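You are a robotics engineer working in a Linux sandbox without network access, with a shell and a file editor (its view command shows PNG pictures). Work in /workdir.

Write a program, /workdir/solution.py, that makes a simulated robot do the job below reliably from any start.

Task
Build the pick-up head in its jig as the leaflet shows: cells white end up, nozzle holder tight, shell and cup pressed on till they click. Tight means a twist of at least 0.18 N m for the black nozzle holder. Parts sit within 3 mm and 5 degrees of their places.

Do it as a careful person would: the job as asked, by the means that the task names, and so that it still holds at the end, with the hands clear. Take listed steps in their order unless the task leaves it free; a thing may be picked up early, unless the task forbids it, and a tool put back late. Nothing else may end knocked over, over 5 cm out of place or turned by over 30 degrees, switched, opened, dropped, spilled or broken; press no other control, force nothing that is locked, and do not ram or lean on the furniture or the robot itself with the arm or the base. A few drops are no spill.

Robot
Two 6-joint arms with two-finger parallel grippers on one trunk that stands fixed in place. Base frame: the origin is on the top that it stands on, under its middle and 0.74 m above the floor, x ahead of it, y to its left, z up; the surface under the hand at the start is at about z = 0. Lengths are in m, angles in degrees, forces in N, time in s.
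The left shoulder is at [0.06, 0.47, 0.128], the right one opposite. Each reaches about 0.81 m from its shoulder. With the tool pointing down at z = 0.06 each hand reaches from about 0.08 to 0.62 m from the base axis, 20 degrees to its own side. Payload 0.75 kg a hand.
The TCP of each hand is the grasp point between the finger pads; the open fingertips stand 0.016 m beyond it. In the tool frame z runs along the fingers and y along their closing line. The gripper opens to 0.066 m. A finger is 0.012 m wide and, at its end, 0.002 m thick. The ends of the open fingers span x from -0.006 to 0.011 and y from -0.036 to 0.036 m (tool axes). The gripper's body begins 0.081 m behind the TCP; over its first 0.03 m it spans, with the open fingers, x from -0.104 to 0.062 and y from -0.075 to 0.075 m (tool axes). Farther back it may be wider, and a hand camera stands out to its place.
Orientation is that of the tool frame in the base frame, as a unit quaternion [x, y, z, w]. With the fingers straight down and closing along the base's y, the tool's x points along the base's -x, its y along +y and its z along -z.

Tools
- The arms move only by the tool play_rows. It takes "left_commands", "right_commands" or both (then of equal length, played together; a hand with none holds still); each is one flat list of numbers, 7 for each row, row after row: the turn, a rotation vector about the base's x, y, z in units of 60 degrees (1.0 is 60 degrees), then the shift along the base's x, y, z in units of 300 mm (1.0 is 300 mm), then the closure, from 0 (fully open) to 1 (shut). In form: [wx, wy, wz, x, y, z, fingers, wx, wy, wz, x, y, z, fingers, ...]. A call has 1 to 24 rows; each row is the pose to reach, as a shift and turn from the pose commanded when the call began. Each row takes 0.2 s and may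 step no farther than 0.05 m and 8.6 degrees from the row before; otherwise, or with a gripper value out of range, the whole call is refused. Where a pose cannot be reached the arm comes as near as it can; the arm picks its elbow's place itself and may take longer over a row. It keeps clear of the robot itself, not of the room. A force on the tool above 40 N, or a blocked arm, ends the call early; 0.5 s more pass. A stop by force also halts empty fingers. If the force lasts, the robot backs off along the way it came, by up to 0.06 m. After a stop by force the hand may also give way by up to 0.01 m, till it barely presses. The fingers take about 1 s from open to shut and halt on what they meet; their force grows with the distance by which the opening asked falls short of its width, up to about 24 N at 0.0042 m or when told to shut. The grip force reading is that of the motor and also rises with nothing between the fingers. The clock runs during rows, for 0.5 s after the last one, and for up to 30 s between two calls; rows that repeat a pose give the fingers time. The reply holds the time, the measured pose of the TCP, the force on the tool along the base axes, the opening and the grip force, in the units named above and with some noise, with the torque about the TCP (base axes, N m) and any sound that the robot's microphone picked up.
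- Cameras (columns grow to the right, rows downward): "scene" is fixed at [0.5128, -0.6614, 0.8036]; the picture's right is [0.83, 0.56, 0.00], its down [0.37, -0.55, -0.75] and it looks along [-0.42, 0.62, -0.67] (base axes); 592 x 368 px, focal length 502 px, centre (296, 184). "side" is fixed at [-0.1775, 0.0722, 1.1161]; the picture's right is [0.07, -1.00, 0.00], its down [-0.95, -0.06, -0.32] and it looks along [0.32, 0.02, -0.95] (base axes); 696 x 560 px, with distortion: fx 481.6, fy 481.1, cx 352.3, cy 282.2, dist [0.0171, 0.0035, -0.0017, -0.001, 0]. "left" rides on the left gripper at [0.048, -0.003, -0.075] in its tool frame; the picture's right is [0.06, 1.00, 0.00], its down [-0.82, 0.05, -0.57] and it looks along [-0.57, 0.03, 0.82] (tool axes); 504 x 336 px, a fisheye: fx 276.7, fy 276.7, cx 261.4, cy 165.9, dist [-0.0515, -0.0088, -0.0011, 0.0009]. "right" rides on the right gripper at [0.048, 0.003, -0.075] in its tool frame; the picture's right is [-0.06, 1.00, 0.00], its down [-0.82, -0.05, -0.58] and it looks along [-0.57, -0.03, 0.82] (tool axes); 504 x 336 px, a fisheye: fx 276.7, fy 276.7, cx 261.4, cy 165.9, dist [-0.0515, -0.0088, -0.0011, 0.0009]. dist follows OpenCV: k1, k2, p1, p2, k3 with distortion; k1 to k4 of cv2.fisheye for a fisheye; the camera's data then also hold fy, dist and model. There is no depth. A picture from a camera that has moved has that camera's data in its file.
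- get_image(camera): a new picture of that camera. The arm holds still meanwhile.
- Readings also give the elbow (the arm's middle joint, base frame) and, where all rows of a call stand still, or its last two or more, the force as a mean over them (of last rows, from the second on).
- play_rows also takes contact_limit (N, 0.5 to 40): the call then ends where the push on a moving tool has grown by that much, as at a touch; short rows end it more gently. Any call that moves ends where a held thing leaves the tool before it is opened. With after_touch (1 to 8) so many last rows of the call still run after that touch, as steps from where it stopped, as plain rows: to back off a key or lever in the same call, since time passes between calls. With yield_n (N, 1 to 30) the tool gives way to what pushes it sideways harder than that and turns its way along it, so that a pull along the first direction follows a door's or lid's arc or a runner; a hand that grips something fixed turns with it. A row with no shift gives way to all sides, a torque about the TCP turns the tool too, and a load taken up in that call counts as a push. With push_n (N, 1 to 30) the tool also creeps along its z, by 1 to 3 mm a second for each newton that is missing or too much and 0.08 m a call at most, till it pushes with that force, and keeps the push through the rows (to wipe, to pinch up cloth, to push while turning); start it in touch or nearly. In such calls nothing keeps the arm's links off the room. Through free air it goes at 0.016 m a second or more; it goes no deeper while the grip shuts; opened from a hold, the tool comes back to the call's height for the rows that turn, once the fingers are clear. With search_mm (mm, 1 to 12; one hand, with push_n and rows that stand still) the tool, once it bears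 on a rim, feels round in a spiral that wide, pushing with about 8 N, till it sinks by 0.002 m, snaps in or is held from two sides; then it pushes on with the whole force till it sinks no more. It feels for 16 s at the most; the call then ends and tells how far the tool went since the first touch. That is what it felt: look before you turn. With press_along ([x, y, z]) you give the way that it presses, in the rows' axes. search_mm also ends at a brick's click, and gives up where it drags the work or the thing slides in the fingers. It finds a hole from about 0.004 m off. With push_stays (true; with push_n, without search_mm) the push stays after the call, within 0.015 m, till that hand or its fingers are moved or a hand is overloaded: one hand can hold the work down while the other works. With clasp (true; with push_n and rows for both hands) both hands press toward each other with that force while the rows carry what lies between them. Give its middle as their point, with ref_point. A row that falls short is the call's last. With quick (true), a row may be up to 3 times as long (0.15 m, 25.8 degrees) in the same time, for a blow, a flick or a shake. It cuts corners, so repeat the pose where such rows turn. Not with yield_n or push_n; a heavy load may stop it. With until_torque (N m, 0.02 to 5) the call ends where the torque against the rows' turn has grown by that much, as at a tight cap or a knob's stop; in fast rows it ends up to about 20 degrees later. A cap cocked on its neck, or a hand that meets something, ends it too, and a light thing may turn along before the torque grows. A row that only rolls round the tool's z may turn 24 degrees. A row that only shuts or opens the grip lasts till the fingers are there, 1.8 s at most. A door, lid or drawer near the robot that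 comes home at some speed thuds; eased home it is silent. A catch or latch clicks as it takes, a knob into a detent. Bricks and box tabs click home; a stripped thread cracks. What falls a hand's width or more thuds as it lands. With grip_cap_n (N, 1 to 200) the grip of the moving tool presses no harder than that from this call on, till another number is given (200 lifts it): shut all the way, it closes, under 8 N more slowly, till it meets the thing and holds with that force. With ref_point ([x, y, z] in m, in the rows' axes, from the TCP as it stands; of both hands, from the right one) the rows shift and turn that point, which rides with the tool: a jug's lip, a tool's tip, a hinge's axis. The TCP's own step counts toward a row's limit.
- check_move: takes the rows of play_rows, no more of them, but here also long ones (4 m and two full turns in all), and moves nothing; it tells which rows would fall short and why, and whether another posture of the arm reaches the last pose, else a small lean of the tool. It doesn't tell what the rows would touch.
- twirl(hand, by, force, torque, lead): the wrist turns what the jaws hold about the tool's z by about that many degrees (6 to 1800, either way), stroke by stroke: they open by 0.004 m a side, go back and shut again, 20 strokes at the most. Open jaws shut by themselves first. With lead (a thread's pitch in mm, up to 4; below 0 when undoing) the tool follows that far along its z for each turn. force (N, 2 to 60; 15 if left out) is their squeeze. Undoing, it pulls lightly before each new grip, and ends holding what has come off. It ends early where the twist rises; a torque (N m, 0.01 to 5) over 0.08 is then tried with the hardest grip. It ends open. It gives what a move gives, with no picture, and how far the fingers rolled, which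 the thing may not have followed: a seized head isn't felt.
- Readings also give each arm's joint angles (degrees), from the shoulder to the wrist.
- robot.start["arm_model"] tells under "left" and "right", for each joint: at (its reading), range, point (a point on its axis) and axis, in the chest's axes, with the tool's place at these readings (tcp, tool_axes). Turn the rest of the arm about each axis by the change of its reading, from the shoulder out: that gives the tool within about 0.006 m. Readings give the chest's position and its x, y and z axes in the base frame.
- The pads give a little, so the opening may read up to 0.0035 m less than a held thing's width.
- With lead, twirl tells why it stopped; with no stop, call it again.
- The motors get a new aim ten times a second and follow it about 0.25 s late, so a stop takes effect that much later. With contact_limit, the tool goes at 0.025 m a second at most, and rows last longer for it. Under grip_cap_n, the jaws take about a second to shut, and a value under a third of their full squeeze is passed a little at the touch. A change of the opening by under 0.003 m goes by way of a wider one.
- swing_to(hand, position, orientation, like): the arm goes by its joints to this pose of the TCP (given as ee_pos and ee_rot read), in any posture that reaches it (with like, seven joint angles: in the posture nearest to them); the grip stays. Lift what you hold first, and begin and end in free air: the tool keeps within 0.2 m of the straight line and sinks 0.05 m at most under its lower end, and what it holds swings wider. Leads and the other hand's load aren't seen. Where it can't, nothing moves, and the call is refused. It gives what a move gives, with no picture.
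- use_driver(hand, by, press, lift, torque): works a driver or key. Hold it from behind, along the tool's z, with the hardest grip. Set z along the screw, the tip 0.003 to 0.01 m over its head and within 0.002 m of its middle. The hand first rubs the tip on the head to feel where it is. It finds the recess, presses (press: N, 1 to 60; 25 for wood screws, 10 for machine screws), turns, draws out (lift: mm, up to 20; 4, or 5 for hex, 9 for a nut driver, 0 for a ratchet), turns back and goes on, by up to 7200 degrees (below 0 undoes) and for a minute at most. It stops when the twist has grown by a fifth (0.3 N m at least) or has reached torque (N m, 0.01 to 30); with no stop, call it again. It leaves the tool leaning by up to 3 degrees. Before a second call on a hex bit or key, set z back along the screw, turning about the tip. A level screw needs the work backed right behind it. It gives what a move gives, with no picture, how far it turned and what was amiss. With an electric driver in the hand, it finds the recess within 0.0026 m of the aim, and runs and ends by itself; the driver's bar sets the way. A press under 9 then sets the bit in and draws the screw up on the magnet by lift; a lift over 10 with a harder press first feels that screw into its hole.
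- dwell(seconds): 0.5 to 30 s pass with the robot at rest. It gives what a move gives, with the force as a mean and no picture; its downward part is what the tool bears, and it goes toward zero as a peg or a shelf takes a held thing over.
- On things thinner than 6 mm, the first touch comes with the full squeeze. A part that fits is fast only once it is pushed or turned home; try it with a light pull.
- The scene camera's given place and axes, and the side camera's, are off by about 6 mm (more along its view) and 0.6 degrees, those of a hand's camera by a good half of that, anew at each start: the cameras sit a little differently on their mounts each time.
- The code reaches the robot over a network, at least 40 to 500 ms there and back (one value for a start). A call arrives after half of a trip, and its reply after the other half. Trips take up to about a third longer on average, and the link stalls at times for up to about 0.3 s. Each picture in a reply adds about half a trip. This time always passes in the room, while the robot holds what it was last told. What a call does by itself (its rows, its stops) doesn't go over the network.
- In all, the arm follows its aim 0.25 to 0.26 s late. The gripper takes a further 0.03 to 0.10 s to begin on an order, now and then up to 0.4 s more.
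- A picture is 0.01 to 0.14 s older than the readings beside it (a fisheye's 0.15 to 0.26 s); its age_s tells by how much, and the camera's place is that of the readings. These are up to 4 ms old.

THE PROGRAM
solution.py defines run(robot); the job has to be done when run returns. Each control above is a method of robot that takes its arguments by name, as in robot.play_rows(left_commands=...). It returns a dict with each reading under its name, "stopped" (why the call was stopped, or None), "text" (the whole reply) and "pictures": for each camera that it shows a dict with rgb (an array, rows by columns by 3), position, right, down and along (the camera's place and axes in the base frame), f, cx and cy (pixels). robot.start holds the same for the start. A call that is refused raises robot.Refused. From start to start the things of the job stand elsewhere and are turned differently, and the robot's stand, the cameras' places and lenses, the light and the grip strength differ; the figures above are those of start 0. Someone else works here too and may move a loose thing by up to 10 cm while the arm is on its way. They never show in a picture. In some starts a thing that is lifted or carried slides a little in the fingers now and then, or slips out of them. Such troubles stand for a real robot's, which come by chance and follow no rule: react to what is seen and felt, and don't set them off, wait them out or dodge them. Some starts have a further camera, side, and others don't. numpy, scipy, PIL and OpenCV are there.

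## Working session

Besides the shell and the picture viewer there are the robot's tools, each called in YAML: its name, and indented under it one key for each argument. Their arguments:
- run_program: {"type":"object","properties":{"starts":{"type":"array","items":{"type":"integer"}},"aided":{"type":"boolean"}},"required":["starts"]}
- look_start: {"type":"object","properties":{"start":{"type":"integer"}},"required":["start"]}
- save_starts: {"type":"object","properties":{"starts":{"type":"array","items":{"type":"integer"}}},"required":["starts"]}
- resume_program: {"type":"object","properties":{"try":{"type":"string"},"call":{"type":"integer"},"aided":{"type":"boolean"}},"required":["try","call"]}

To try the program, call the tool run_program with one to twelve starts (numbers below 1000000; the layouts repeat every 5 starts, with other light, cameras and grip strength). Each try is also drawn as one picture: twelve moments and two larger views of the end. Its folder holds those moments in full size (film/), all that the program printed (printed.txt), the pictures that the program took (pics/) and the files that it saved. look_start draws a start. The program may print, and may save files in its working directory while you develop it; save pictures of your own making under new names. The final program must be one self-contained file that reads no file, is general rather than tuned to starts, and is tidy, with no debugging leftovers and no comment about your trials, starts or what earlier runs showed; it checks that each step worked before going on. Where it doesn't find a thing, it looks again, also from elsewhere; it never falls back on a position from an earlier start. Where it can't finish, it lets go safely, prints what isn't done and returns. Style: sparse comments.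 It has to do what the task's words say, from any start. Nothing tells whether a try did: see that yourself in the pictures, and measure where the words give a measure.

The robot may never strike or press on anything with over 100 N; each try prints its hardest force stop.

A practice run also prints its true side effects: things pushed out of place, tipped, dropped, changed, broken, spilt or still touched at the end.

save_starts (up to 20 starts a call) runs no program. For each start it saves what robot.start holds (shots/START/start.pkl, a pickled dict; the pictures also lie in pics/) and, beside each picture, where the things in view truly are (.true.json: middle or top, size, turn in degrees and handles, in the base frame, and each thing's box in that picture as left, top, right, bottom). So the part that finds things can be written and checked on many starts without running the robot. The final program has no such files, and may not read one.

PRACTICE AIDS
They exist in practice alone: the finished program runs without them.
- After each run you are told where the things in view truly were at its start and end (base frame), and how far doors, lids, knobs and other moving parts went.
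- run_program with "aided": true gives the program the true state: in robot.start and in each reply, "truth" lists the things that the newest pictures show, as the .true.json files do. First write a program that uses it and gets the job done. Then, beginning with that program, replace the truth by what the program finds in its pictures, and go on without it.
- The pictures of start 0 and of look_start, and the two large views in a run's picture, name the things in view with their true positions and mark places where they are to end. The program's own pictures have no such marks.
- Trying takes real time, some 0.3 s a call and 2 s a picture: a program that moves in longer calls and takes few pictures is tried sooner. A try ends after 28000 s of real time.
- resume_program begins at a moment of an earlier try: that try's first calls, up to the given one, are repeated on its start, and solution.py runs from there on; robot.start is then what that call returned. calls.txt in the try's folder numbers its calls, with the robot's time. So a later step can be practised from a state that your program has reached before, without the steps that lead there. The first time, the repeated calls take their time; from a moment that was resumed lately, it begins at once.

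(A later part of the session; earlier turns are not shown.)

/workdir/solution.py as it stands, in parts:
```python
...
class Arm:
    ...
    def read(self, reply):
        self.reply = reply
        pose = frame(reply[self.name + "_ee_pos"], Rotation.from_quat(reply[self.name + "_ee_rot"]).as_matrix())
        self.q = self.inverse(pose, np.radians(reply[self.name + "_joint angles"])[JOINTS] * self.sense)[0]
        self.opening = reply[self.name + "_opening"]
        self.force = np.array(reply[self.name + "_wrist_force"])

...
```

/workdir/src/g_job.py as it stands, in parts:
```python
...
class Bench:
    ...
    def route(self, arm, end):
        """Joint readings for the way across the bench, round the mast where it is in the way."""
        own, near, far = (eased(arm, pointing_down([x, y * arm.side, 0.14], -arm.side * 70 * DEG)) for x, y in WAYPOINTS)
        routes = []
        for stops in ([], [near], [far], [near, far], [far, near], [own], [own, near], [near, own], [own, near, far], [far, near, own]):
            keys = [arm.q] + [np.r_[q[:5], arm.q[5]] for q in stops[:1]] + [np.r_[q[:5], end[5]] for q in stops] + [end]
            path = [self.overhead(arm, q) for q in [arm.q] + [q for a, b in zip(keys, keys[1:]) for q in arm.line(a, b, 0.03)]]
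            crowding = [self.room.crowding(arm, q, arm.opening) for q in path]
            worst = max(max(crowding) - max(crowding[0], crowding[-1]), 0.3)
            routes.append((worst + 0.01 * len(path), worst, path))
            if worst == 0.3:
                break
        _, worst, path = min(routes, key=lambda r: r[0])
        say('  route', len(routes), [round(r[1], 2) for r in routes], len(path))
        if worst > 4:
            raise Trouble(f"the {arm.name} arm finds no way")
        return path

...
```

```bash
cd /workdir; cat src/f_room.py; cat t55.py; cat tmp/mc_?.txt | grep "FAIL" | cut -c1-100
```

```text
# Balls (x, y, z, radius) for the hand behind its fingers, the robot's leaning mast and the arms' feet.
HAND = np.array([[-85, 0, -105, 26], [-50, 0, -100, 24], [48, 0, -85, 15], [0, 0, -110, 36],
                 [0, 58, -97, 20], [0, -58, -97, 20], [0, 0, -160, 28], [0, 0, -210, 30]]) * MM
TRUNK = np.array([[0, 0, 0.012, 0.046], [0, 0, 0.05, 0.034]]
                 + [[0.02 - 0.32 * z, 0, z, 0.018] for z in np.arange(0.06, 0.5, 0.015)]
                 + [[x, y, z, r] for y in (-0.47, 0.47) for x, z, r in
                    ((0.06, 0.03, 0.065), (0.06, 0.12, 0.05), (0.06, 0.19, 0.03), (-0.07, 0.02, 0.05))])
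# Going by its readings, the robot keeps these balls (four on each finger, then the hand's)
# off its mast and off these drums (x, y, half length, radius, top).
GUARDED = np.array([[4, 0, 12, 11], [3, 3, -8, 17], [0, 5, -30, 24], [1, 7, -54, 33],
                    [-3, 53, -91, 30], [-94, 8, -114, 23], [-55, 1, -118, 22], [54, 5, -84, 11]]) * MM
MAST = np.array([[17, 0, 54], [-142, 0, 500]]) * MM
DRUMS = np.array([[50, 470, 0, 105, 85], [78, 470, 0, 99, 81], [-53, 470, 46, 60, 94], [0, 0, 0, 48, 54]]) * MM
SHOULDER_X, WRIST = 0.06, 0.214
LEAFLET_WIDTH = 0.42
JIG_TO_WALL, JIG_TO_BACK = 0.575, 0.225


def hand_balls(pose, opening):
    z = np.array([16, 8, 0, -8, -16, -30, -45, -65])
    back, front = np.interp(z, [-40, 16], [-21, -2]), np.interp(z, [-40, 16], [21, 10])
    thick = np.interp(z, [-45, 16], [30, 2])
    fingers = [np.c_[x * MM, s * (y * MM + opening / 2), z * MM, 0 * z]
               for x in (back, (back + front) / 2, front) for y in (0 * z, thick) for s in (-1, 1)]
    balls = np.vstack(fingers + [HAND])
    return apply(pose, balls[:, :3]), balls[:, 3]


def leave(arm, q, opening):
    """How far the arm is from where the robot refuses to go."""
    tool, joints, _ = arm.chain(q)
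    balls = GUARDED + np.outer(np.arange(len(GUARDED)) < 4, [0, opening / 2, 0, 0])
    forearm = np.linspace(joints[2], apply(tool, -WRIST * UP), 12)
    X = np.vstack([apply(tool, balls[:, :3]), apply(tool, balls[:, :3] * [1, -1, 1]), forearm]) * [1, arm.side, 1]
    x, y, z = X.T[..., None]
    side = np.hypot((abs(x - DRUMS[:, 0]) - DRUMS[:, 2]).clip(0), y - DRUMS[:, 1]) - DRUMS[:, 3]
    drums = np.hypot(side.clip(0), (z - DRUMS[:, 4]).clip(0)) + np.maximum(side, z - DRUMS[:, 4]).clip(None, 0)
    mast = np.linalg.norm(np.cross(X - MAST[0], unit(MAST[1] - MAST[0])), axis=1) - 0.017
    return (np.c_[drums, mast].min(1) - np.r_[balls[:, 3], balls[:, 3], np.full(9, 0.053), 0.045, 0.033, 0.033]).min()


class Room:
    """What the hands must keep clear of: the robot's trunk and the leaflets, which lean before or behind it."""

    def __init__(self):
        self.rows = np.arange(-0.34, 0.345, 0.005)
        self.side, self.foot = 0, np.full(len(self.rows), 0.28)

    def sheets(self, views, bodies, side):
        """Straight sheets on one side of the robot, each with how much of what looks like paper it covers."""
        columns = np.arange(0.09, 0.4, 0.005)
        spots = np.stack(np.meshgrid(SHOULDER_X + side * columns, self.rows, [0.0]), -1)[:, :, 0]
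        seen = [(view.sees(view.project(spots)) & ~hidden(view.pose[:3, 3], spots, bodies))
                / np.linalg.norm(spots - view.pose[:3, 3], axis=-1) ** 4 for view in views]
        votes = sum(s * contrast(view.sample(view.tones, view.project(spots)), WHITE, TABLE) for s, view in zip(seen, views))
        behind = np.cumsum((votes / (sum(seen) + 20))[:, ::-1], 1)[:, ::-1]
        for middle in self.rows[::2]:
            rows = np.flatnonzero(abs(self.rows - middle) < LEAFLET_WIDTH / 2)
            for slant in np.arange(-0.25, 0.26, 0.05):
                feet = columns[:, None] + slant * (self.rows[rows] - middle)
                scores = behind[rows, np.searchsorted(columns, feet).clip(0, len(columns) - 1)].sum(1)
                yield scores.max(), side, columns[scores.argmax()], middle, slant

    def find_leaflet(self, views, bodies):
        _, self.side, foot, middle, slant = max(max(self.sheets(views, bodies, side)) for side in (1, -1))
        say('leaflet', self.side, foot, middle, slant)
        beyond = (abs(self.rows - middle) - LEAFLET_WIDTH / 2 - 0.02).clip(0)
        # A second leaflet leans at the back of the bench.
        back = min([0.28] + [self.side * (b.pose[0, 3] - SHOULDER_X) + JIG_TO_BACK for b in bodies if b.kind == "jig"])
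        self.foot = np.minimum(foot - 0.015 + slant * (self.rows - middle) + 3 * beyond, back)

    def behind(self, X):
        """How far points lie behind the leaflet's face."""
        out = X[..., 0] - SHOULDER_X
        return ((self.side * out if self.side else abs(out)) - np.interp(X[..., 1], self.rows, self.foot) - 0.52 * X[..., 2]) * 0.89

    def crowding(self, arm, q, opening, bodies=()):
        """Zero for a hand with room all round, about one where it comes close to touching something."""
        pose = arm.true_pose(q)
        X, r = hand_balls(pose, opening)
        trunk = (np.linalg.norm(X[:, None] - TRUNK[:, :3], axis=-1) - TRUNK[:, 3] - r[:, None]).min()
        leaflet = -max((self.behind(X) + r).max(), self.behind(apply(pose, -WRIST * UP)) + 0.05)
        wanted = 0.007 + r * 0.4
        lacks = [(0.03 - trunk) / 0.015, (0.015 - leaflet) / 0.015, (0.4 * r - X[:, 2] + r).max() / 0.004,
                 (0.015 + arm.caution - leave(arm, q, opening)) / 0.008]
        lacks += [((wanted - b.distance(X) + r) / wanted).max() for b in bodies if np.linalg.norm(b.middle - pose[:3, 3]) < 0.17 + b.radius]
        return (np.clip(lacks, 0, None) ** 2).sum()


def hidden(eye, spots, bodies):
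    """Which spots lie behind one of the bodies."""
    to = (spots - eye).reshape(-1, 3)
    depth = np.min([s.cast(apply(inv(b.pose), eye), unit(to) @ b.pose[:3, :3])[0] for b in bodies for s in b.solids]
                   + [np.full(len(to), np.inf)], 0)
    return (depth < np.linalg.norm(to, axis=1)).reshape(spots.shape[:-1])


def elbow_out(arm, q):
    """How far the upper arm sticks out sideways beyond the room that it has."""
    return (0.025 - 0.3 * np.sin(q[1])) * np.sin(q[0]) * arm.side + 0.045 * abs(np.cos(q[0])) - arm.elbow_room


def swung(pose, point, turn):
    return frame(point, rot(turn)) @ frame(-point) @ pose


def raised(pose, height):
    return frame(UP * height) @ pose


def pointing_down(point, yaw):
    return frame(point, rot(UP * yaw) @ DOWN)


def eased(arm, pose, near=None):
    """Joint readings for a pose, with the hand leaning as far as it takes to reach it or to keep the elbow in."""
    axis = unit(np.cross(UP, pose[:3, 3] - arm.shoulder)) * (-1 if arm.joints_for(pose, near) is None else 1)
    for lean in np.arange(0, 50, 2) * DEG:
        q = arm.joints_for(swung(pose, pose[:3, 3], axis * lean), near)
        if q is not None and elbow_out(arm, q) < 0:
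            return q
import sys,base64,time,types
from devsol import *
import devsol as S
class R: start=None; Refused=Exception
NOTE=[]
def say(*a):
    t=str(a[0])
    if t=='pick': NOTE.append(f'{a[1].split()[-1][:3]}:{a[2][0]}{a[3]:.1f}/{a[5]:.0f}')
    elif t=='insert' and a[2]>3: NOTE.append(f'ins{a[2]:.1f}')
    elif t=='set down': NOTE.append(f'SET{a[2]:.1f}')
    elif t=='strokes' and a[1]>2: NOTE.append(f'strokes{a[1]:.1f}')
    elif t=='push' and a[2]>4: NOTE.append(f'push{a[2]:.1f}')
    elif t=='TROUBLE': NOTE.append(f'TROUBLE({a[1]})')
S.say=say; S.checkpoint=lambda *a:None; S.print=lambda *a:None
JOB=[None]; WORST={}
def check(arm,q):
    job=JOB[0]; X,r=hand_balls(arm.true_pose(q),min(arm.opening,FULL_OPENING*(1-arm.closure)) if not arm.load else arm.opening)
    c={'trunk':(np.linalg.norm(X[:,None]-TRUNK[:,:3],axis=-1)-TRUNK[:,3]-r[:,None]).min(),'leaflet':-(job.room.behind(X)+r).max()+0.013,'leave':leave(arm,q,arm.opening),'elbow':-elbow_out(arm,q)+.01}
    for b in job.others(None):
        if b is job.to_do[0] if job.to_do else False: continue
        if job.to_do and job.to_do[0] is job.ring and b in (job.rest,job.shell,job.filter): continue
        c[b.kind]=min(c.get(b.kind,9),(b.distance(X)-r).min())
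    for k,v in c.items():
        if v<0.0005 and v<WORST.get(k,(9,))[0]: WORST[k]=(v,job.to_do[0].kind if job.to_do else '')
def follow(s,path,trust=0):
    if not s.load: s.opening=FULL_OPENING*(1-s.closure)
    for q in path: check(s,q)
    s.q=path[-1]; s.aim=s.forward(s.q)[0]; JOB[0].map.refresh()
Arm.follow=follow
def sink(s,pose,tolerance=0): s.glide(pose,0.01); return True
Arm.sink=sink; Arm.relax=Arm.dwell=lambda s:None; Arm.lean_on=Arm.feel=lambda s,*a:None
Arm.shove=lambda s,d:s.glide(nudged(s.pose,d))
def grip(s,o,force=200):
    s.closure=float(np.clip(1-o/FULL_OPENING,0,1)); s.opening=o if o else GRIPS[JOB[0].to_do[0].kind].width
Arm.grip=grip
def look(s,arm): s.map.refresh(); return types.SimpleNamespace(match={b:1 for b in s.map.bodies})
Job.look=look
def lower(s,arm,part,goal,depth): arm.glide(raised(goal()@inv(part.place),-depth*(depth!=0.005))); return depth
Job.lower=lower
def press(s,arm,*a): arm.heard.append('snap')
Job.press=press
def inspect(s,part): s.vantage(part,[]); return np.zeros(6)
Job.inspect=inspect
def screw(s):
    arm,hold,stroke=s.plan_strokes(); s.engage(arm); arm.closure=1-.046/FULL_OPENING
    s.travel(arm,raised(s.holder.pose@hold,.035)); arm.glide(s.holder.pose@hold)
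    for a in np.linspace(0,stroke,8): check(arm,arm.q-np.r_[0,0,0,0,0,a])
    s.back_off(arm,.045); return True
Job.screw_down=screw
Job.widen_gap=lambda s,arm,hold:setattr(arm,'closure',1-.0102/FULL_OPENING)
def seek(s,part): raise KeyError('seek')
Job.seek=seek
def layout(job,seed):
    g=np.random.default_rng(seed); U=lambda a,b:g.uniform(a,b)
    bx,by,side=[(.14,.09,1),(.01,.14,-1),(.09,.14,1),(-.04,.14,-1),(.04,.14,1),(.01,.19,-1),(.14,-.01,1),(.06,.14,-1),(.19,.09,1),(-.09,.09,-1),(.14,.14,1),(.01,.14,-1)][seed%12]
    jx,jy=side*(bx-SHOULDER_X),by
    bench=standing(SHOULDER_X+side*jx,side*jy,0 if side>0 else np.pi)
    m=job.map; z=np.zeros(6)
    m.put(job.jig,bench@spin(JIGYAW),z); m.put_on(job.plate,job.jig,PLATE,z); m.refresh()
    lx,ly,la=U(.22,.31),U(-.14,.12),U(-.17,.17)
    room=job.room; room.side=side; mid=side*(jy+ly); foot=jx+lx-.087
    beyond=(abs(room.rows-mid)-LEAFLET_WIDTH/2-.02).clip(0)
    room.foot=np.minimum(foot-.015+la*(room.rows-mid)+3*beyond,min(.28,jx+JIG_TO_BACK))
    placed=[job.jig]
    box={'rack':(-.14,-.02,.09,.22,55,115),'seal ring':(-.11,.05,-.24,-.09,0,360),'shell':(-.04,.17,.09,.25,-20,20),'nozzle holder':(-.09,.06,-.23,-.08,0,360),'cup':(-.02,.11,-.34,-.18,0,360)}
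    for grp in job.groups[1:]:
        b=grp[0][0]; x0,x1,y0,y1,a0,a1=box[b.kind]; foot_b=job.rest if b is job.ring else b
        for k in range(999):
            T=bench@standing(U(x0,x1),U(y0,y1),U(a0,a1)*DEG+(heading(JIGSHELL) if b is job.shell else 0))
            for part,off in grp: m.put(part,T@off,z)
            rim=apply(T,np.vstack([s.edges(5*UP,.004)[0] for s in foot_b.solids[:1]])); rim[:,2]=.004
            if min(o.distance(rim).min() for o in placed)>.022 and np.linalg.norm(rim[:,:2],axis=1).min()>.062 and room.behind(rim).max()<.0 and np.hypot(rim[:,0]-.06,abs(rim[:,1])-.47).min()>.11: break
        else: return None
        placed.append(foot_b)
    return f'side {side} jig {bench[:2,3]}'
def make(seed):
    global JIGYAW,PLATE,JIGSHELL
    S.STATE=base64.b64encode(open('runs/059_start125/state_0.pkl','rb').read()); job=restore(Tap(R)); job.map.refresh()
    JIGYAW=heading(job.jig.pose); PLATE=inv(job.jig.pose)@job.plate.pose; JIGSHELL=job.plate.pose
    JOB[0]=job; d=layout(job,seed)
    for a in job.arms:
        a.elbow_room=0.112; a.force=np.zeros(3); a.q=eased(a,pointing_down([.28,.38*a.side,.28],-30*a.side*DEG)); a.reply={a.name+'_grip_force':0,'stopped':None,'text':''}
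    return job,d
if __name__=='__main__':
  for seed in eval(sys.argv[1]):
    NOTE.clear(); WORST.clear(); job,d=make(seed)
    if d is None: continue
    try: job.build(); job.withdraw(); res='ok'
    except Trouble as e: res='FAIL '+str(e)
    except KeyError as e: res='FAIL seek'
    print(seed,d,res,' '.join(NOTE)[:330],'| HIT' if WORST else '',' '.join(f'{k}:{v[0]*1e3:.0f}({v[1]})' for k,v in WORST.items()),flush=True)
100 side 1 jig [0.04 0.14] FAIL the cell could not be fitted cel:l1.5/20 TROUBLE(the cell is out of 
105 side -1 jig [-0.09 -0.09] FAIL the nozzle holder could not be fitted cel:r0.0/0 cel:r0.8/0 pum:r
117 side -1 jig [-0.09 -0.09] FAIL the cup could not be fitted cel:r0.0/0 cel:r1.1/6 pum:r1.4/0 she:
148 side 1 jig [0.04 0.14] FAIL the cell could not be fitted cel:l0.7/12 TROUBLE(the cell is out of 
149 side -1 jig [ 0.01 -0.19] FAIL the shell could not be fitted cel:r0.0/0 cel:r0.6/12 pum:r1.1/0 T
```

```bash
cd /workdir; kill -- -$(cat /tmp/bash_jobs.1000/837ef0fe044c/pid) 2>/dev/null; python3 - <<'E'
p='src/g_job.py'
s=open(p).read()
old='''        routes = []
        for stops in ([], [near], [far], [near, far], [far, near], [own], [own, near], [near, own], [own, near, far], [far, near, own]):
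            keys ='''
new='''        routes = []
        for stops in ([], [near], [far], [near, far], [far, near], [own], [own, near], [near, own], [own, near, far], [far, near, own]):
            stops = [q for q in stops if q is not None]
            keys ='''
assert old in s
open(p,'w').write(s.replace(old,new))
E
cp -r src src_v9; python3 build.py; python3 lint.py; wc solution.py; grep -n "say(\|checkpoint\|truth\|imwrite\|open(\|LOG" solution.py; cat build.py
```

```text
unused def run
attrs never read set()
max line 140 lines 1861
['        """Whether a catch has come open and has not been heard to take again."""', '        """Brings the open fingers to their hold on a part. False if it is lost from sight."""', '        """Brings a hand to where its camera looks at a part\'s place aslant, between the open fingers, from a new side."""', '        """Brings the open fingers down round a part."""']
 1861 12067 94112 solution.py
import sys,glob,base64,re
main=sys.argv[1] if len(sys.argv)>1 else None
fs=[f for f in sorted(glob.glob('src/*.py')) if 'z_dev' not in f]
s=''.join(open(f).read() for f in fs)
if main:
    s+=open('src/z_dev.py').read()
    if len(sys.argv)>2: s+='STATE = %r\n'%base64.b64encode(open(sys.argv[2],'rb').read())
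    s+=open(main).read()
else:
    s=''.join(l for l in s.splitlines(True) if not re.match(r'\s*(say|cv2\.imwrite|checkpoint)\(',l))
open('solution.py','w').write(s)
```

```bash
cd /workdir; sed -n 1,420p solution.py
```

```text
"""Builds the pick-up head: cells, pump, shell, filter, seal ring, nozzle holder and cup.

The parts are tracked as solid models in the hand cameras. Every picture refines a map of the
parts and a model of how far each hand truly is from its readings.
"""
import re
from collections import namedtuple
from contextlib import suppress

import cv2
import numpy as np
from scipy.spatial.transform import Rotation

MM = 0.001
DEG = np.pi / 180
UP = np.array([0.0, 0.0, 1.0])


def skew(v):
    return np.array([[0, -v[2], v[1]], [v[2], 0, -v[0]], [-v[1], v[0], 0]])


def rot(w):
    angle = np.linalg.norm(w)
    if angle < 1e-12:
        return np.eye(3)
    k = skew(np.asarray(w) / angle)
    return np.eye(3) + np.sin(angle) * k + (1 - np.cos(angle)) * k @ k


def rotvec(R):
    return Rotation.from_matrix(R).as_rotvec()


def unit(v):
    return v / (np.linalg.norm(v, axis=-1, keepdims=True) + 1e-12)


def wrap(angle, period=2 * np.pi):
    return (angle + period / 2) % period - period / 2


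def frame(p=(0, 0, 0), R=np.eye(3)):
    T = np.eye(4)
    T[:3, :3], T[:3, 3] = R, p
    return T


def inv(T):
    return frame(-T[:3, :3].T @ T[:3, 3], T[:3, :3].T)


def apply(T, X):
    return np.asarray(X) @ T[:3, :3].T + T[:3, 3]


def nudged(T, d):
    """T shifted by d[:3] and turned about its own origin by d[3:], in the outer axes."""
    return frame(T[:3, 3] + d[:3], rot(d[3:]) @ T[:3, :3])


def gap(A, B):
    """The nudge that takes B to A."""
    return np.r_[A[:3, 3] - B[:3, 3], rotvec(A[:3, :3] @ B[:3, :3].T)]


def lever(r):
    """Maps a nudge to the nudge that it gives a point r away."""
    M = np.eye(6)
    M[:3, 3:] = -skew(r)
    return M


def standing(x, y, yaw):
    return frame([x, y, 0], rot(UP * yaw))


def spin(angle):
    return standing(0, 0, angle)


def heading(T):
    return np.arctan2(T[1, 0], T[0, 0])


# Colours under the light that gives the table its colour here.
COLOURS = dict(table=(168, 138, 112), steel=(112, 109, 105), grey=(122, 119, 116), blue=(40, 60, 96),
               hole=(14, 13, 13), white=(178, 171, 165), purple=(78, 38, 118), black=(36, 34, 31),
               yellow=(172, 147, 52), green=(45, 115, 60), red=(140, 47, 30), brass=(150, 108, 28),
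               mirror=(70, 70, 75), bore=(50, 46, 42), shade=(140, 125, 110), violet=(62, 48, 72))
MATERIALS = list(COLOURS)


def tone(rgb):
    """Log brightness and two log colour ratios."""
    v = np.log(np.asarray(rgb, np.float32) + 10)
    return np.stack([v.mean(-1), v[..., 0] - v[..., 1], v[..., 2] - v[..., 1]], -1)


PLAIN_TABLE = tone((165, 138, 115))
TABLE, WHITE, BLACK, MIRROR, SHADE = (MATERIALS.index(m) for m in ("table", "white", "black", "mirror", "shade"))
TONES = tone(list(COLOURS.values()))
SPREADS = np.c_[np.full(len(TONES), 0.4), np.repeat(0.06 + 0.17 * np.hypot(*TONES[:, 1:].T)[:, None], 2, 1)]
SPREADS[[MATERIALS.index(m) for m in ("steel", "bore", "violet")], 0] = 0.6
SPREADS[[MATERIALS.index(m) for m in ("hole", "black", "bore")], 1:] = 0.12
SPREADS[TABLE] = 0.5, 0.075, 0.075
SPREADS[MIRROR] = 1.5, 1, 1
SPREADS[SHADE] = 0.6, 0.15, 0.15


class Solid:
    """An upright prism or cone with a rounded rectangle for its section; sizes are given in mm."""

    def __init__(self, material, z0, z1, r, r_top=None, half=(0, 0), at=(0, 0), bore=0, sunk=False):
        self.material = MATERIALS.index(material)
        self.z0, self.z1, self.r = z0 * MM, z1 * MM, r * MM
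        self.slope = 0.0 if r_top is None else (r_top - r) / (z1 - z0)
        self.half, self.at = np.array(half) * MM, np.array(at) * MM
        self.bore, self.flat = bore * MM, z1 - z0 < 0.3
        self.rims = (self.z1,) if self.flat or sunk else (self.z1, self.z0)
        a = np.linspace(0, 2 * np.pi, 24 if r else 4, endpoint=False)
        n = np.c_[np.cos(a), np.sin(a)]
        self.normals = np.vstack([np.c_[n, np.full(len(n), -self.slope)], UP, -UP])
        self.limits = np.r_[n @ self.at + abs(n) @ self.half + self.r - self.slope * self.z0, self.z1, -self.z0]
        self.middle = np.r_[self.at, (self.z0 + self.z1) / 2]
        self.reach = np.hypot(np.hypot(*self.half) + max(self.r, self.radius(self.z1)), (self.z1 - self.z0) / 2)

    def radius(self, z):
        return self.r + self.slope * (z - self.z0)

    def distance(self, X):
        side = np.linalg.norm((abs(X[..., :2] - self.at) - self.half).clip(0), axis=-1) - self.radius(X[..., 2].clip(self.z0, self.z1))
        end = np.maximum(self.z0 - X[..., 2], X[..., 2] - self.z1)
        return np.hypot(side.clip(0), end.clip(0)) + np.maximum(side, end).clip(None, 0)

    def cast(self, eye, rays):
        """Distance along each ray to this solid, and whether it meets an end face."""
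        depth, on_end = np.full(len(rays), np.inf), np.zeros(len(rays), bool)
        to = self.middle - eye
        near = np.flatnonzero(to @ to - (rays @ to) ** 2 < self.reach ** 2 * 1.05)
        if len(near):
            rate = rays[near] @ self.normals.T
            t = (self.limits - self.normals @ eye) / np.where(abs(rate) < 1e-9, 1e-9, rate)
            enter, leave = np.where(rate < -1e-9, t, -np.inf), np.where(rate < -1e-9, np.inf, t).min(1)
            first = enter.max(1)
            inside = [np.hypot(*(eye + rays[near] * t[:, None])[:, :2].T) < self.bore for t in (first, leave.clip(-9, 9))]
            depth[near] = np.where((first < leave) & (first > 0) & ~(inside[0] & inside[1]), first, np.inf)
            on_end[near] = enter.argmax(1) >= len(self.normals) - 2
        return depth, on_end

    def edges(self, eye, step):
        """Points and tangents along the rims and along the outline seen from the eye."""
        signs = np.array([[1, 1], [-1, 1], [-1, -1], [1, -1]])
        spine, normal = [], []
        arcs = int(self.radius(self.middle[2]) * np.pi / 2 / step + 0.7)
        for k in range(4):
            a, b = signs[k - 1] * self.half, signs[k] * self.half
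            count = int(np.linalg.norm(b - a) / step)
            spine += [a + (b - a) * ((np.arange(count) + 0.5) / max(count, 1))[:, None], np.tile(b, (arcs, 1))]
            normal += [np.full(count, k), k + (np.arange(arcs) + 0.5) / max(arcs, 1)]
        spine, a = np.vstack(spine) + self.at, np.concatenate(normal) * np.pi / 2
        n = np.c_[np.cos(a), np.sin(a)]
        rims = [(self.radius(z), z) for z in self.rims] + [(self.bore, z) for z in self.rims if self.bore]
        points = [np.c_[spine + n * r, np.full(len(n), z)] for r, z in rims]
        tangents = [np.c_[-n[:, 1], n[:, 0], 0 * a]] * len(rims)
        count = int((self.z1 - self.z0) / step)
        if count:
            a = (np.arange(180) + 0.5) * 2 * DEG
            n = np.c_[np.cos(a), np.sin(a)]
            spine = self.at + np.sign(n) * self.half
            facing = ((eye[:2] - spine) * n).sum(1) > self.radius(eye[2])
            z = self.z0 + (self.z1 - self.z0) * (np.arange(count) + 0.5) / count
            for i in np.flatnonzero(facing != np.roll(facing, 1)):
                points.append(np.c_[spine[i] + n[i] * self.radius(z)[:, None], z])
                tangents.append(np.tile(unit(np.r_[n[i] * self.slope, 1]), (count, 1)))
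        return np.vstack(points), np.vstack(tangents)


SHAPES = {
    "jig": [Solid("steel", 0, 8, 0, half=(49.6, 59.6), sunk=True)]
    + [Solid("blue", 8, 16.2, 0, half=(4.85, 17.9), at=(s * 28.45, 0)) for s in (-1, 1)]
    + [Solid("blue", 8, 16.2, 0, half=(17.9, 4.85), at=(0, s * 28.45)) for s in (-1, 1)],
    "end plate": [Solid("grey", 0, 13, 4.5, half=(18.5, 18.5), sunk=True), Solid("grey", 13, 19.2, 0, half=(20.2, 20.2), sunk=True),
                  Solid("hole", 19.2, 19.25, 7.26, at=(9.6, 9.5)), Solid("hole", 19.2, 19.25, 7.26, at=(9.6, -9.5)),
                  Solid("hole", 19.2, 19.25, 8.0, at=(-9.4, 0))],
    "rack": [Solid("blue", 0, 13, 0, half=(90, 19.9))],
    "rest": [Solid("blue", 0, 4, 27), Solid("blue", 4, 12, 14), Solid("blue", 12, 16, 9)],
    "cell": [Solid("purple", 0, 39.5, 7.1), Solid("white", 39.5, 49.2, 7.1),
             Solid("violet", 49.2, 49.25, 4.0), Solid("white", 49.25, 50.5, 2.8, sunk=True)],
    "pump": [Solid("mirror", 0, 26.6, 7.7), Solid("black", 26.6, 46, 7.7), Solid("black", 46, 52, 2.5)],
    "shell": [Solid("white", 0, 56.1, 4.5, half=(18.4, 18.4)), Solid("white", 56.1, 70, 12.3), Solid("bore", 70, 70.05, 7.2)],
    "filter": [Solid("yellow", 0, 24, 7)],
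    "seal ring": [Solid("green", 0, 5, 17.8, bore=12.8)],
    "nozzle holder": [Solid("black", 0, 22, 16.2), Solid("black", 22, 44.2, 8.6, 7.2), Solid("brass", 44.2, 51, 3.3)],
    "cup": [Solid("red", 0, 9.2, 7.55), Solid("red", 9.2, 18, 7.55, 8.85)],
}
class View:
    """One picture, its lens and the pose of its camera."""

    def __init__(self, picture):
        self.rgb = picture["rgb"]
        axes = np.array([picture["right"], picture["down"], picture["along"]], float).T
        self.pose = frame(picture["position"], Rotation.from_matrix(axes).as_matrix())
        self.focal = np.array([picture["f"], picture.get("fy", picture["f"])])
        self.centre = np.array([picture["cx"], picture["cy"]])
        self.k = np.r_[picture.get("dist", []), np.zeros(5)]
        self.fisheye = picture.get("model") == "fisheye"
        self.smooth = cv2.GaussianBlur(self.rgb.astype(np.float32), (0, 0), 0.7)
        self.clear = np.zeros(self.rgb.shape[:2], np.uint8)
        self.clear[3:-3, 3:-3] = 1
        if self.fisheye:
            rows, cols = np.indices(self.clear.shape)
            self.clear[np.hypot(cols - self.centre[0], rows - self.centre[1]) > 0.93 * self.focal[0]] = 0
        self.tones = tone(self.smooth)

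    def balance(self, cast):
        """Takes the camera's colour cast and the exposure out of the tones, going by the table."""
        off = self.tones[::4, ::4][self.clear[::4, ::4] > 0] - PLAIN_TABLE
        bare = (np.hypot(*(off - cast)[:, 1:].T) < 0.05) & (abs(off - cast)[:, 0] < 0.6)
        self.tones -= (np.median(off[bare], 0) if bare.sum() > 200 else cast).astype(np.float32)

    def pixels(self, X):
        """Pixels of points given in the camera's axes."""
        k = self.k
        if self.fisheye:
            r = np.hypot(X[..., 0], X[..., 1]) + 1e-12
            t = np.minimum(np.arctan2(r, X[..., 2]), 1.4)
            s = t * t
            bent = t * (1 + s * (k[0] + s * (k[1] + s * (k[2] + s * k[3]))))
            return X[..., :2] * (bent / r)[..., None] * self.focal + self.centre
        x, y = np.moveaxis(X[..., :2] / np.maximum(X[..., 2:], 1e-3), -1, 0)
        s = np.minimum(x * x + y * y, 2)
        g = 1 + s * (k[0] + s * (k[1] + s * k[4]))
        bent = [x * g + 2 * k[2] * x * y + k[3] * (s + 2 * x * x), y * g + k[2] * (s + 2 * y * y) + 2 * k[3] * x * y]
        return np.stack(bent, -1) * self.focal + self.centre

    def project(self, X):
        return self.pixels(apply(inv(self.pose), X))

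    def rays(self, uv):
        aim = (np.asarray(uv, float) - self.centre) / self.focal
        m = aim
        for _ in range(6):
            t = np.linalg.norm(m, axis=-1, keepdims=True) + 1e-12
            X = np.concatenate([m * np.sin(t) / t, np.cos(t)] if self.fisheye else [m, np.ones_like(t)], -1)
            m = m + aim - (self.pixels(X) - self.centre) / self.focal
        return unit(X) @ self.pose[:3, :3].T

    @staticmethod
    def sample(image, uv, mode=cv2.INTER_LINEAR):
        if not uv.size:
            return np.zeros(uv.shape[:-1] + image.shape[2:], image.dtype)
        count = uv.size // 2
        grid = np.resize(np.clip(uv, -9, 9999).astype(np.float32), (count // 256 + 1, 256, 2))
        values = cv2.remap(image, grid, None, mode).reshape((-1,) + image.shape[2:])
        return values[:count].reshape(uv.shape[:-1] + image.shape[2:])

    def sees(self, uv):
        return self.sample(self.clear, uv, cv2.INTER_NEAREST) > 0

    def normals(self, X, tangents):
        uv = self.project(X)
        t = unit(self.project(X + 1e-4 * tangents) - uv)
        return uv, np.stack([-t[..., 1], t[..., 0]], -1)

    def slopes(self, X, normals, origin):
        """How far each point goes along its normal in the picture for a nudge about the origin."""
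        uv = self.project(X)
        g = np.stack([((self.project(X + 1e-5 * e) - uv) * normals).sum(1) / 1e-5 for e in np.eye(3)], 1)
        return np.c_[g, np.cross(X - origin, g)]


def likeness(tones, material):
    return np.exp(-0.5 * (((tones - TONES[material]) / SPREADS[material]) ** 2).sum(-1) - 2.0 * (material == MIRROR))


def contrast(tones, inner, outer):
    """From 1 where the tones are those of the inner material to -1 where they are the outer one's."""
    a, b = likeness(tones, inner), likeness(tones, outer)
    return (a - b) / (a + b + 0.01)


def boundary(first, second, inner, outer):
    """How much the tones on the two sides of an edge look like these materials. Black is darker than anything."""
    plain = (contrast(first, inner, outer) - contrast(second, inner, outer)) / 2
    sign = (inner == BLACK) * 1.0 - (outer == BLACK)
    dark = likeness(np.where(sign[..., None] > 0, first, second), BLACK) ** 0.5
    return np.where(sign, np.maximum(plain, dark * (2 * sign * (second - first)[..., 0]).clip(-1, 0.8)), plain)


class Edges:
    """The visible edges of a body, with the materials that lie on their two sides."""

    def __init__(self, view, body, others=(), spacing=3.0):
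        eye = view.pose[:3, 3]
        near = apply(inv(body.pose), eye)
        found = [s.edges(near, spacing * np.linalg.norm(s.middle - near) / view.focal[0]) for s in body.solids]
        self.view = view
        self.local, self.tangents = (np.vstack(part) for part in zip(*found))
        self.source = np.concatenate([np.full(len(X), i) for i, (X, _) in enumerate(found)])
        self.inner = self.outer = self.outward = self.source
        self.keep(view.sees(view.project(self.placed(body.pose)[0])))
        X, t = self.placed(body.pose)
        uv, n = view.normals(X, t)
        rays = view.rays(np.vstack([uv - 1.8 * n, uv + 1.8 * n, uv]))
        solids = [(b, s) for b in [body] + [b for b in others if b is not body] for s in b.solids]
        depth, hit, on_end = np.full(len(rays), np.inf), np.full(len(rays), -1), np.zeros(len(rays), bool)
        for i, (b, solid) in enumerate(solids):
            d, end = solid.cast(apply(inv(b.pose), eye), rays @ b.pose[:3, :3])
            nearer = d < depth
            depth[nearer], hit[nearer], on_end[nearer] = d[nearer], i, end[nearer]
        depth, hit, on_end = (a.reshape(3, -1) for a in (depth, hit, on_end))
        self.inner, self.outer = np.array([s.material for _, s in solids] + [0])[hit[:2]]
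        own = hit[:2] == self.source
        self.outward = own[0] * 1.0 - own[1]
        ahead = np.linalg.norm(X - eye, axis=1) - depth
        crease = (self.inner == WHITE) & own.all(0) & (on_end[0] != on_end[1])
        distinct = (((TONES[self.inner] - TONES[self.outer]) / SPREADS[self.inner]) ** 2).sum(1) > 2
        distinct |= (self.inner == MIRROR) != (self.outer == MIRROR)
        # A white wall in the shade takes on the table's colour, so any line may be its edge.
        wall = np.array([s.material == WHITE and s.half.any() for _, s in solids] + [False])[hit[:2]] & ~on_end[:2]
        shaded = wall.any(0) & np.isin([self.inner, self.outer], (WHITE, TABLE)).all(0)
        self.inner[shaded] = self.outer[shaded] = SHADE
        self.keep(own.any(0) & (ahead[2] < 2 * MM) & (own | (ahead[:2] < 4 * MM)).all(0) & (distinct | crease))

    def __len__(self):
        return len(self.local)

    def keep(self, mask):
        for name in ("local", "tangents", "source", "inner", "outer", "outward"):
            setattr(self, name, getattr(self, name)[mask])

    def placed(self, pose):
        return apply(pose, self.local), self.tangents @ pose[:3, :3].T

    def agreement(self, pose, nudges, side=2.0):
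        """How well the picture shows these edges for each nudge of the body's pose."""
        view = self.view
        R = Rotation.from_rotvec(nudges[:, 3:]).as_matrix() @ pose[:3, :3]
        X = self.local @ R.transpose(0, 2, 1) + (pose[:3, 3] + nudges[:, :3])[:, None]
        uv, n = view.normals(X, self.tangents @ R.transpose(0, 2, 1))
        match = boundary(*(view.sample(view.tones, uv + s * n) for s in (-side, side)), self.inner, self.outer)
        telling = self.inner != self.outer
        seen = view.sees(uv) & telling
        return (match * seen).sum(-1) / np.maximum(seen.sum(-1), 0.7 * telling.sum() + 2)

    def measure(self, pose, width):
        """The best matching edge in the picture within width pixels: place, normal and weight."""
        view = self.view
        uv, n = view.normals(*self.placed(pose))
        s = np.arange(-width - 2, width + 2.01, 0.5)
        line = uv[:, None] + s[:, None] * n[:, None]
        rgb, tones = view.sample(view.smooth, line), view.sample(view.tones, line)
        inner, outer = self.inner[:, None], self.outer[:, None]
        same = likeness(tones, inner) ** 0.3
        match = np.where(inner == outer, 0.6 * same[:, :-8] * same[:, 8:], boundary(tones[:, :-8], tones[:, 8:], inner, outer))
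        slope = np.linalg.norm(rgb[:, 2:] - rgb[:, :-2], axis=-1)
        a, b, c = slope[:, 2:-4], slope[:, 3:-3], slope[:, 4:-2]
        s, clear = s[4:-4], view.sees(line)
        merit = match.clip(0) * b / (b + 7) * (b >= a) * (b > c) * clear[:, :-8] * clear[:, 8:]
        pick = np.arange(len(uv)), (merit * np.exp(-0.5 * (s / width) ** 2)).argmax(1)
        a, b, c = a[pick], b[pick], c[pick]
        offset = s[pick[1]] + (0.25 * (a - c) / np.minimum(a - 2 * b + c, -1e-6)).clip(-0.25, 0.25)
        return uv + offset[:, None] * n, n, np.where(merit[pick] > 0.12, merit[pick], 0)




DOWN = np.diag([-1.0, 1.0, -1.0])
JOINTS = [0, 1, 3, 4, 5, 6]
STIFFNESS = np.array([300, 300, 300, 40, 40, 40])
FULL_OPENING = 0.066
TIP = 0.0165
# The left finger's outline in tool axes, from its pad: outer edge, end, inner edge, then the linkage behind.
FINGER = np.array([[18.7, 21.6, -30], [9.7, 0.2, 16.8], [-0.4, -0.1, 16.1], [-21, 5.7, -40],
                   [-27, 7, -55], [-30, 60, -60], [24, 40, -52], [27, 25, -38]]) * MM


class Trouble(Exception):
    pass


class Arm:
    """Moves one arm by its joints, and keeps the model of where its hand truly is."""

    def __init__(self, robot, name, heard):
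        self.robot, self.name, self.heard = robot, name, heard
        model, chest = robot.start["arm_model"][name], np.array(robot.start["chest position"])
        self.points = np.array(model["point"])[JOINTS] + chest
        self.shoulder = self.points[1]
        self.side = np.sign(self.shoulder[1])
        # The right arm counts some joints the other way round.
        self.sense = np.array([self.side, 1, 1, self.side, 1, self.side])
        self.home = np.radians(model["at"])[JOINTS] * self.sense
        self.limits = np.radians(model["range"])[JOINTS]
        self.axes = unit(np.array(model["axis"])[JOINTS]) * self.sense[:, None]
        self.tool = frame(model["tcp"] + chest, Rotation.from_matrix(np.array(model["tool_axes"]).T).as_matrix())
        self.offsets, self.shift, self.slack = np.zeros(6), np.zeros(3), np.zeros(6)
        self.closure, self.load, self.bias, self.caution = 0.0, None, np.zeros(6), 0.0
        self.cast, self.elbow_room = np.zeros(3), 0.112
        self.read(robot.start)
        self.aim = self.forward(self.q)[0]
        camera = inv(self.aim) @ View(robot.start["pictures"][name]).pose
        self.mount = frame([0.048, -0.003 * self.side, -0.075], camera[:3, :3])
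        # Rows count from the commanded pose, which this makes known.
        self.read(robot.swing_to(hand=name, position=robot.start[name + "_ee_pos"], orientation=robot.start[name + "_ee_rot"],
                                 like=robot.start[name + "_joint angles"]))

    def read(self, reply):
        self.reply = reply
        pose = frame(reply[self.name + "_ee_pos"], Rotation.from_quat(reply[self.name + "_ee_rot"]).as_matrix())
        self.q = self.inverse(pose, np.radians(reply[self.name + "_joint angles"])[JOINTS] * self.sense)[0]
        self.opening = reply[self.name + "_opening"]
        self.force = np.array(reply[self.name + "_wrist_force"])

    def chain(self, q):
        """The tool's pose, and a point and a direction for the axis of each joint."""
        T, points, axes = np.eye(4), [], []
        for angle, point, axis in zip(q - self.home, self.points, self.axes):
            points.append(apply(T, point)), axes.append(T[:3, :3] @ axis)
```

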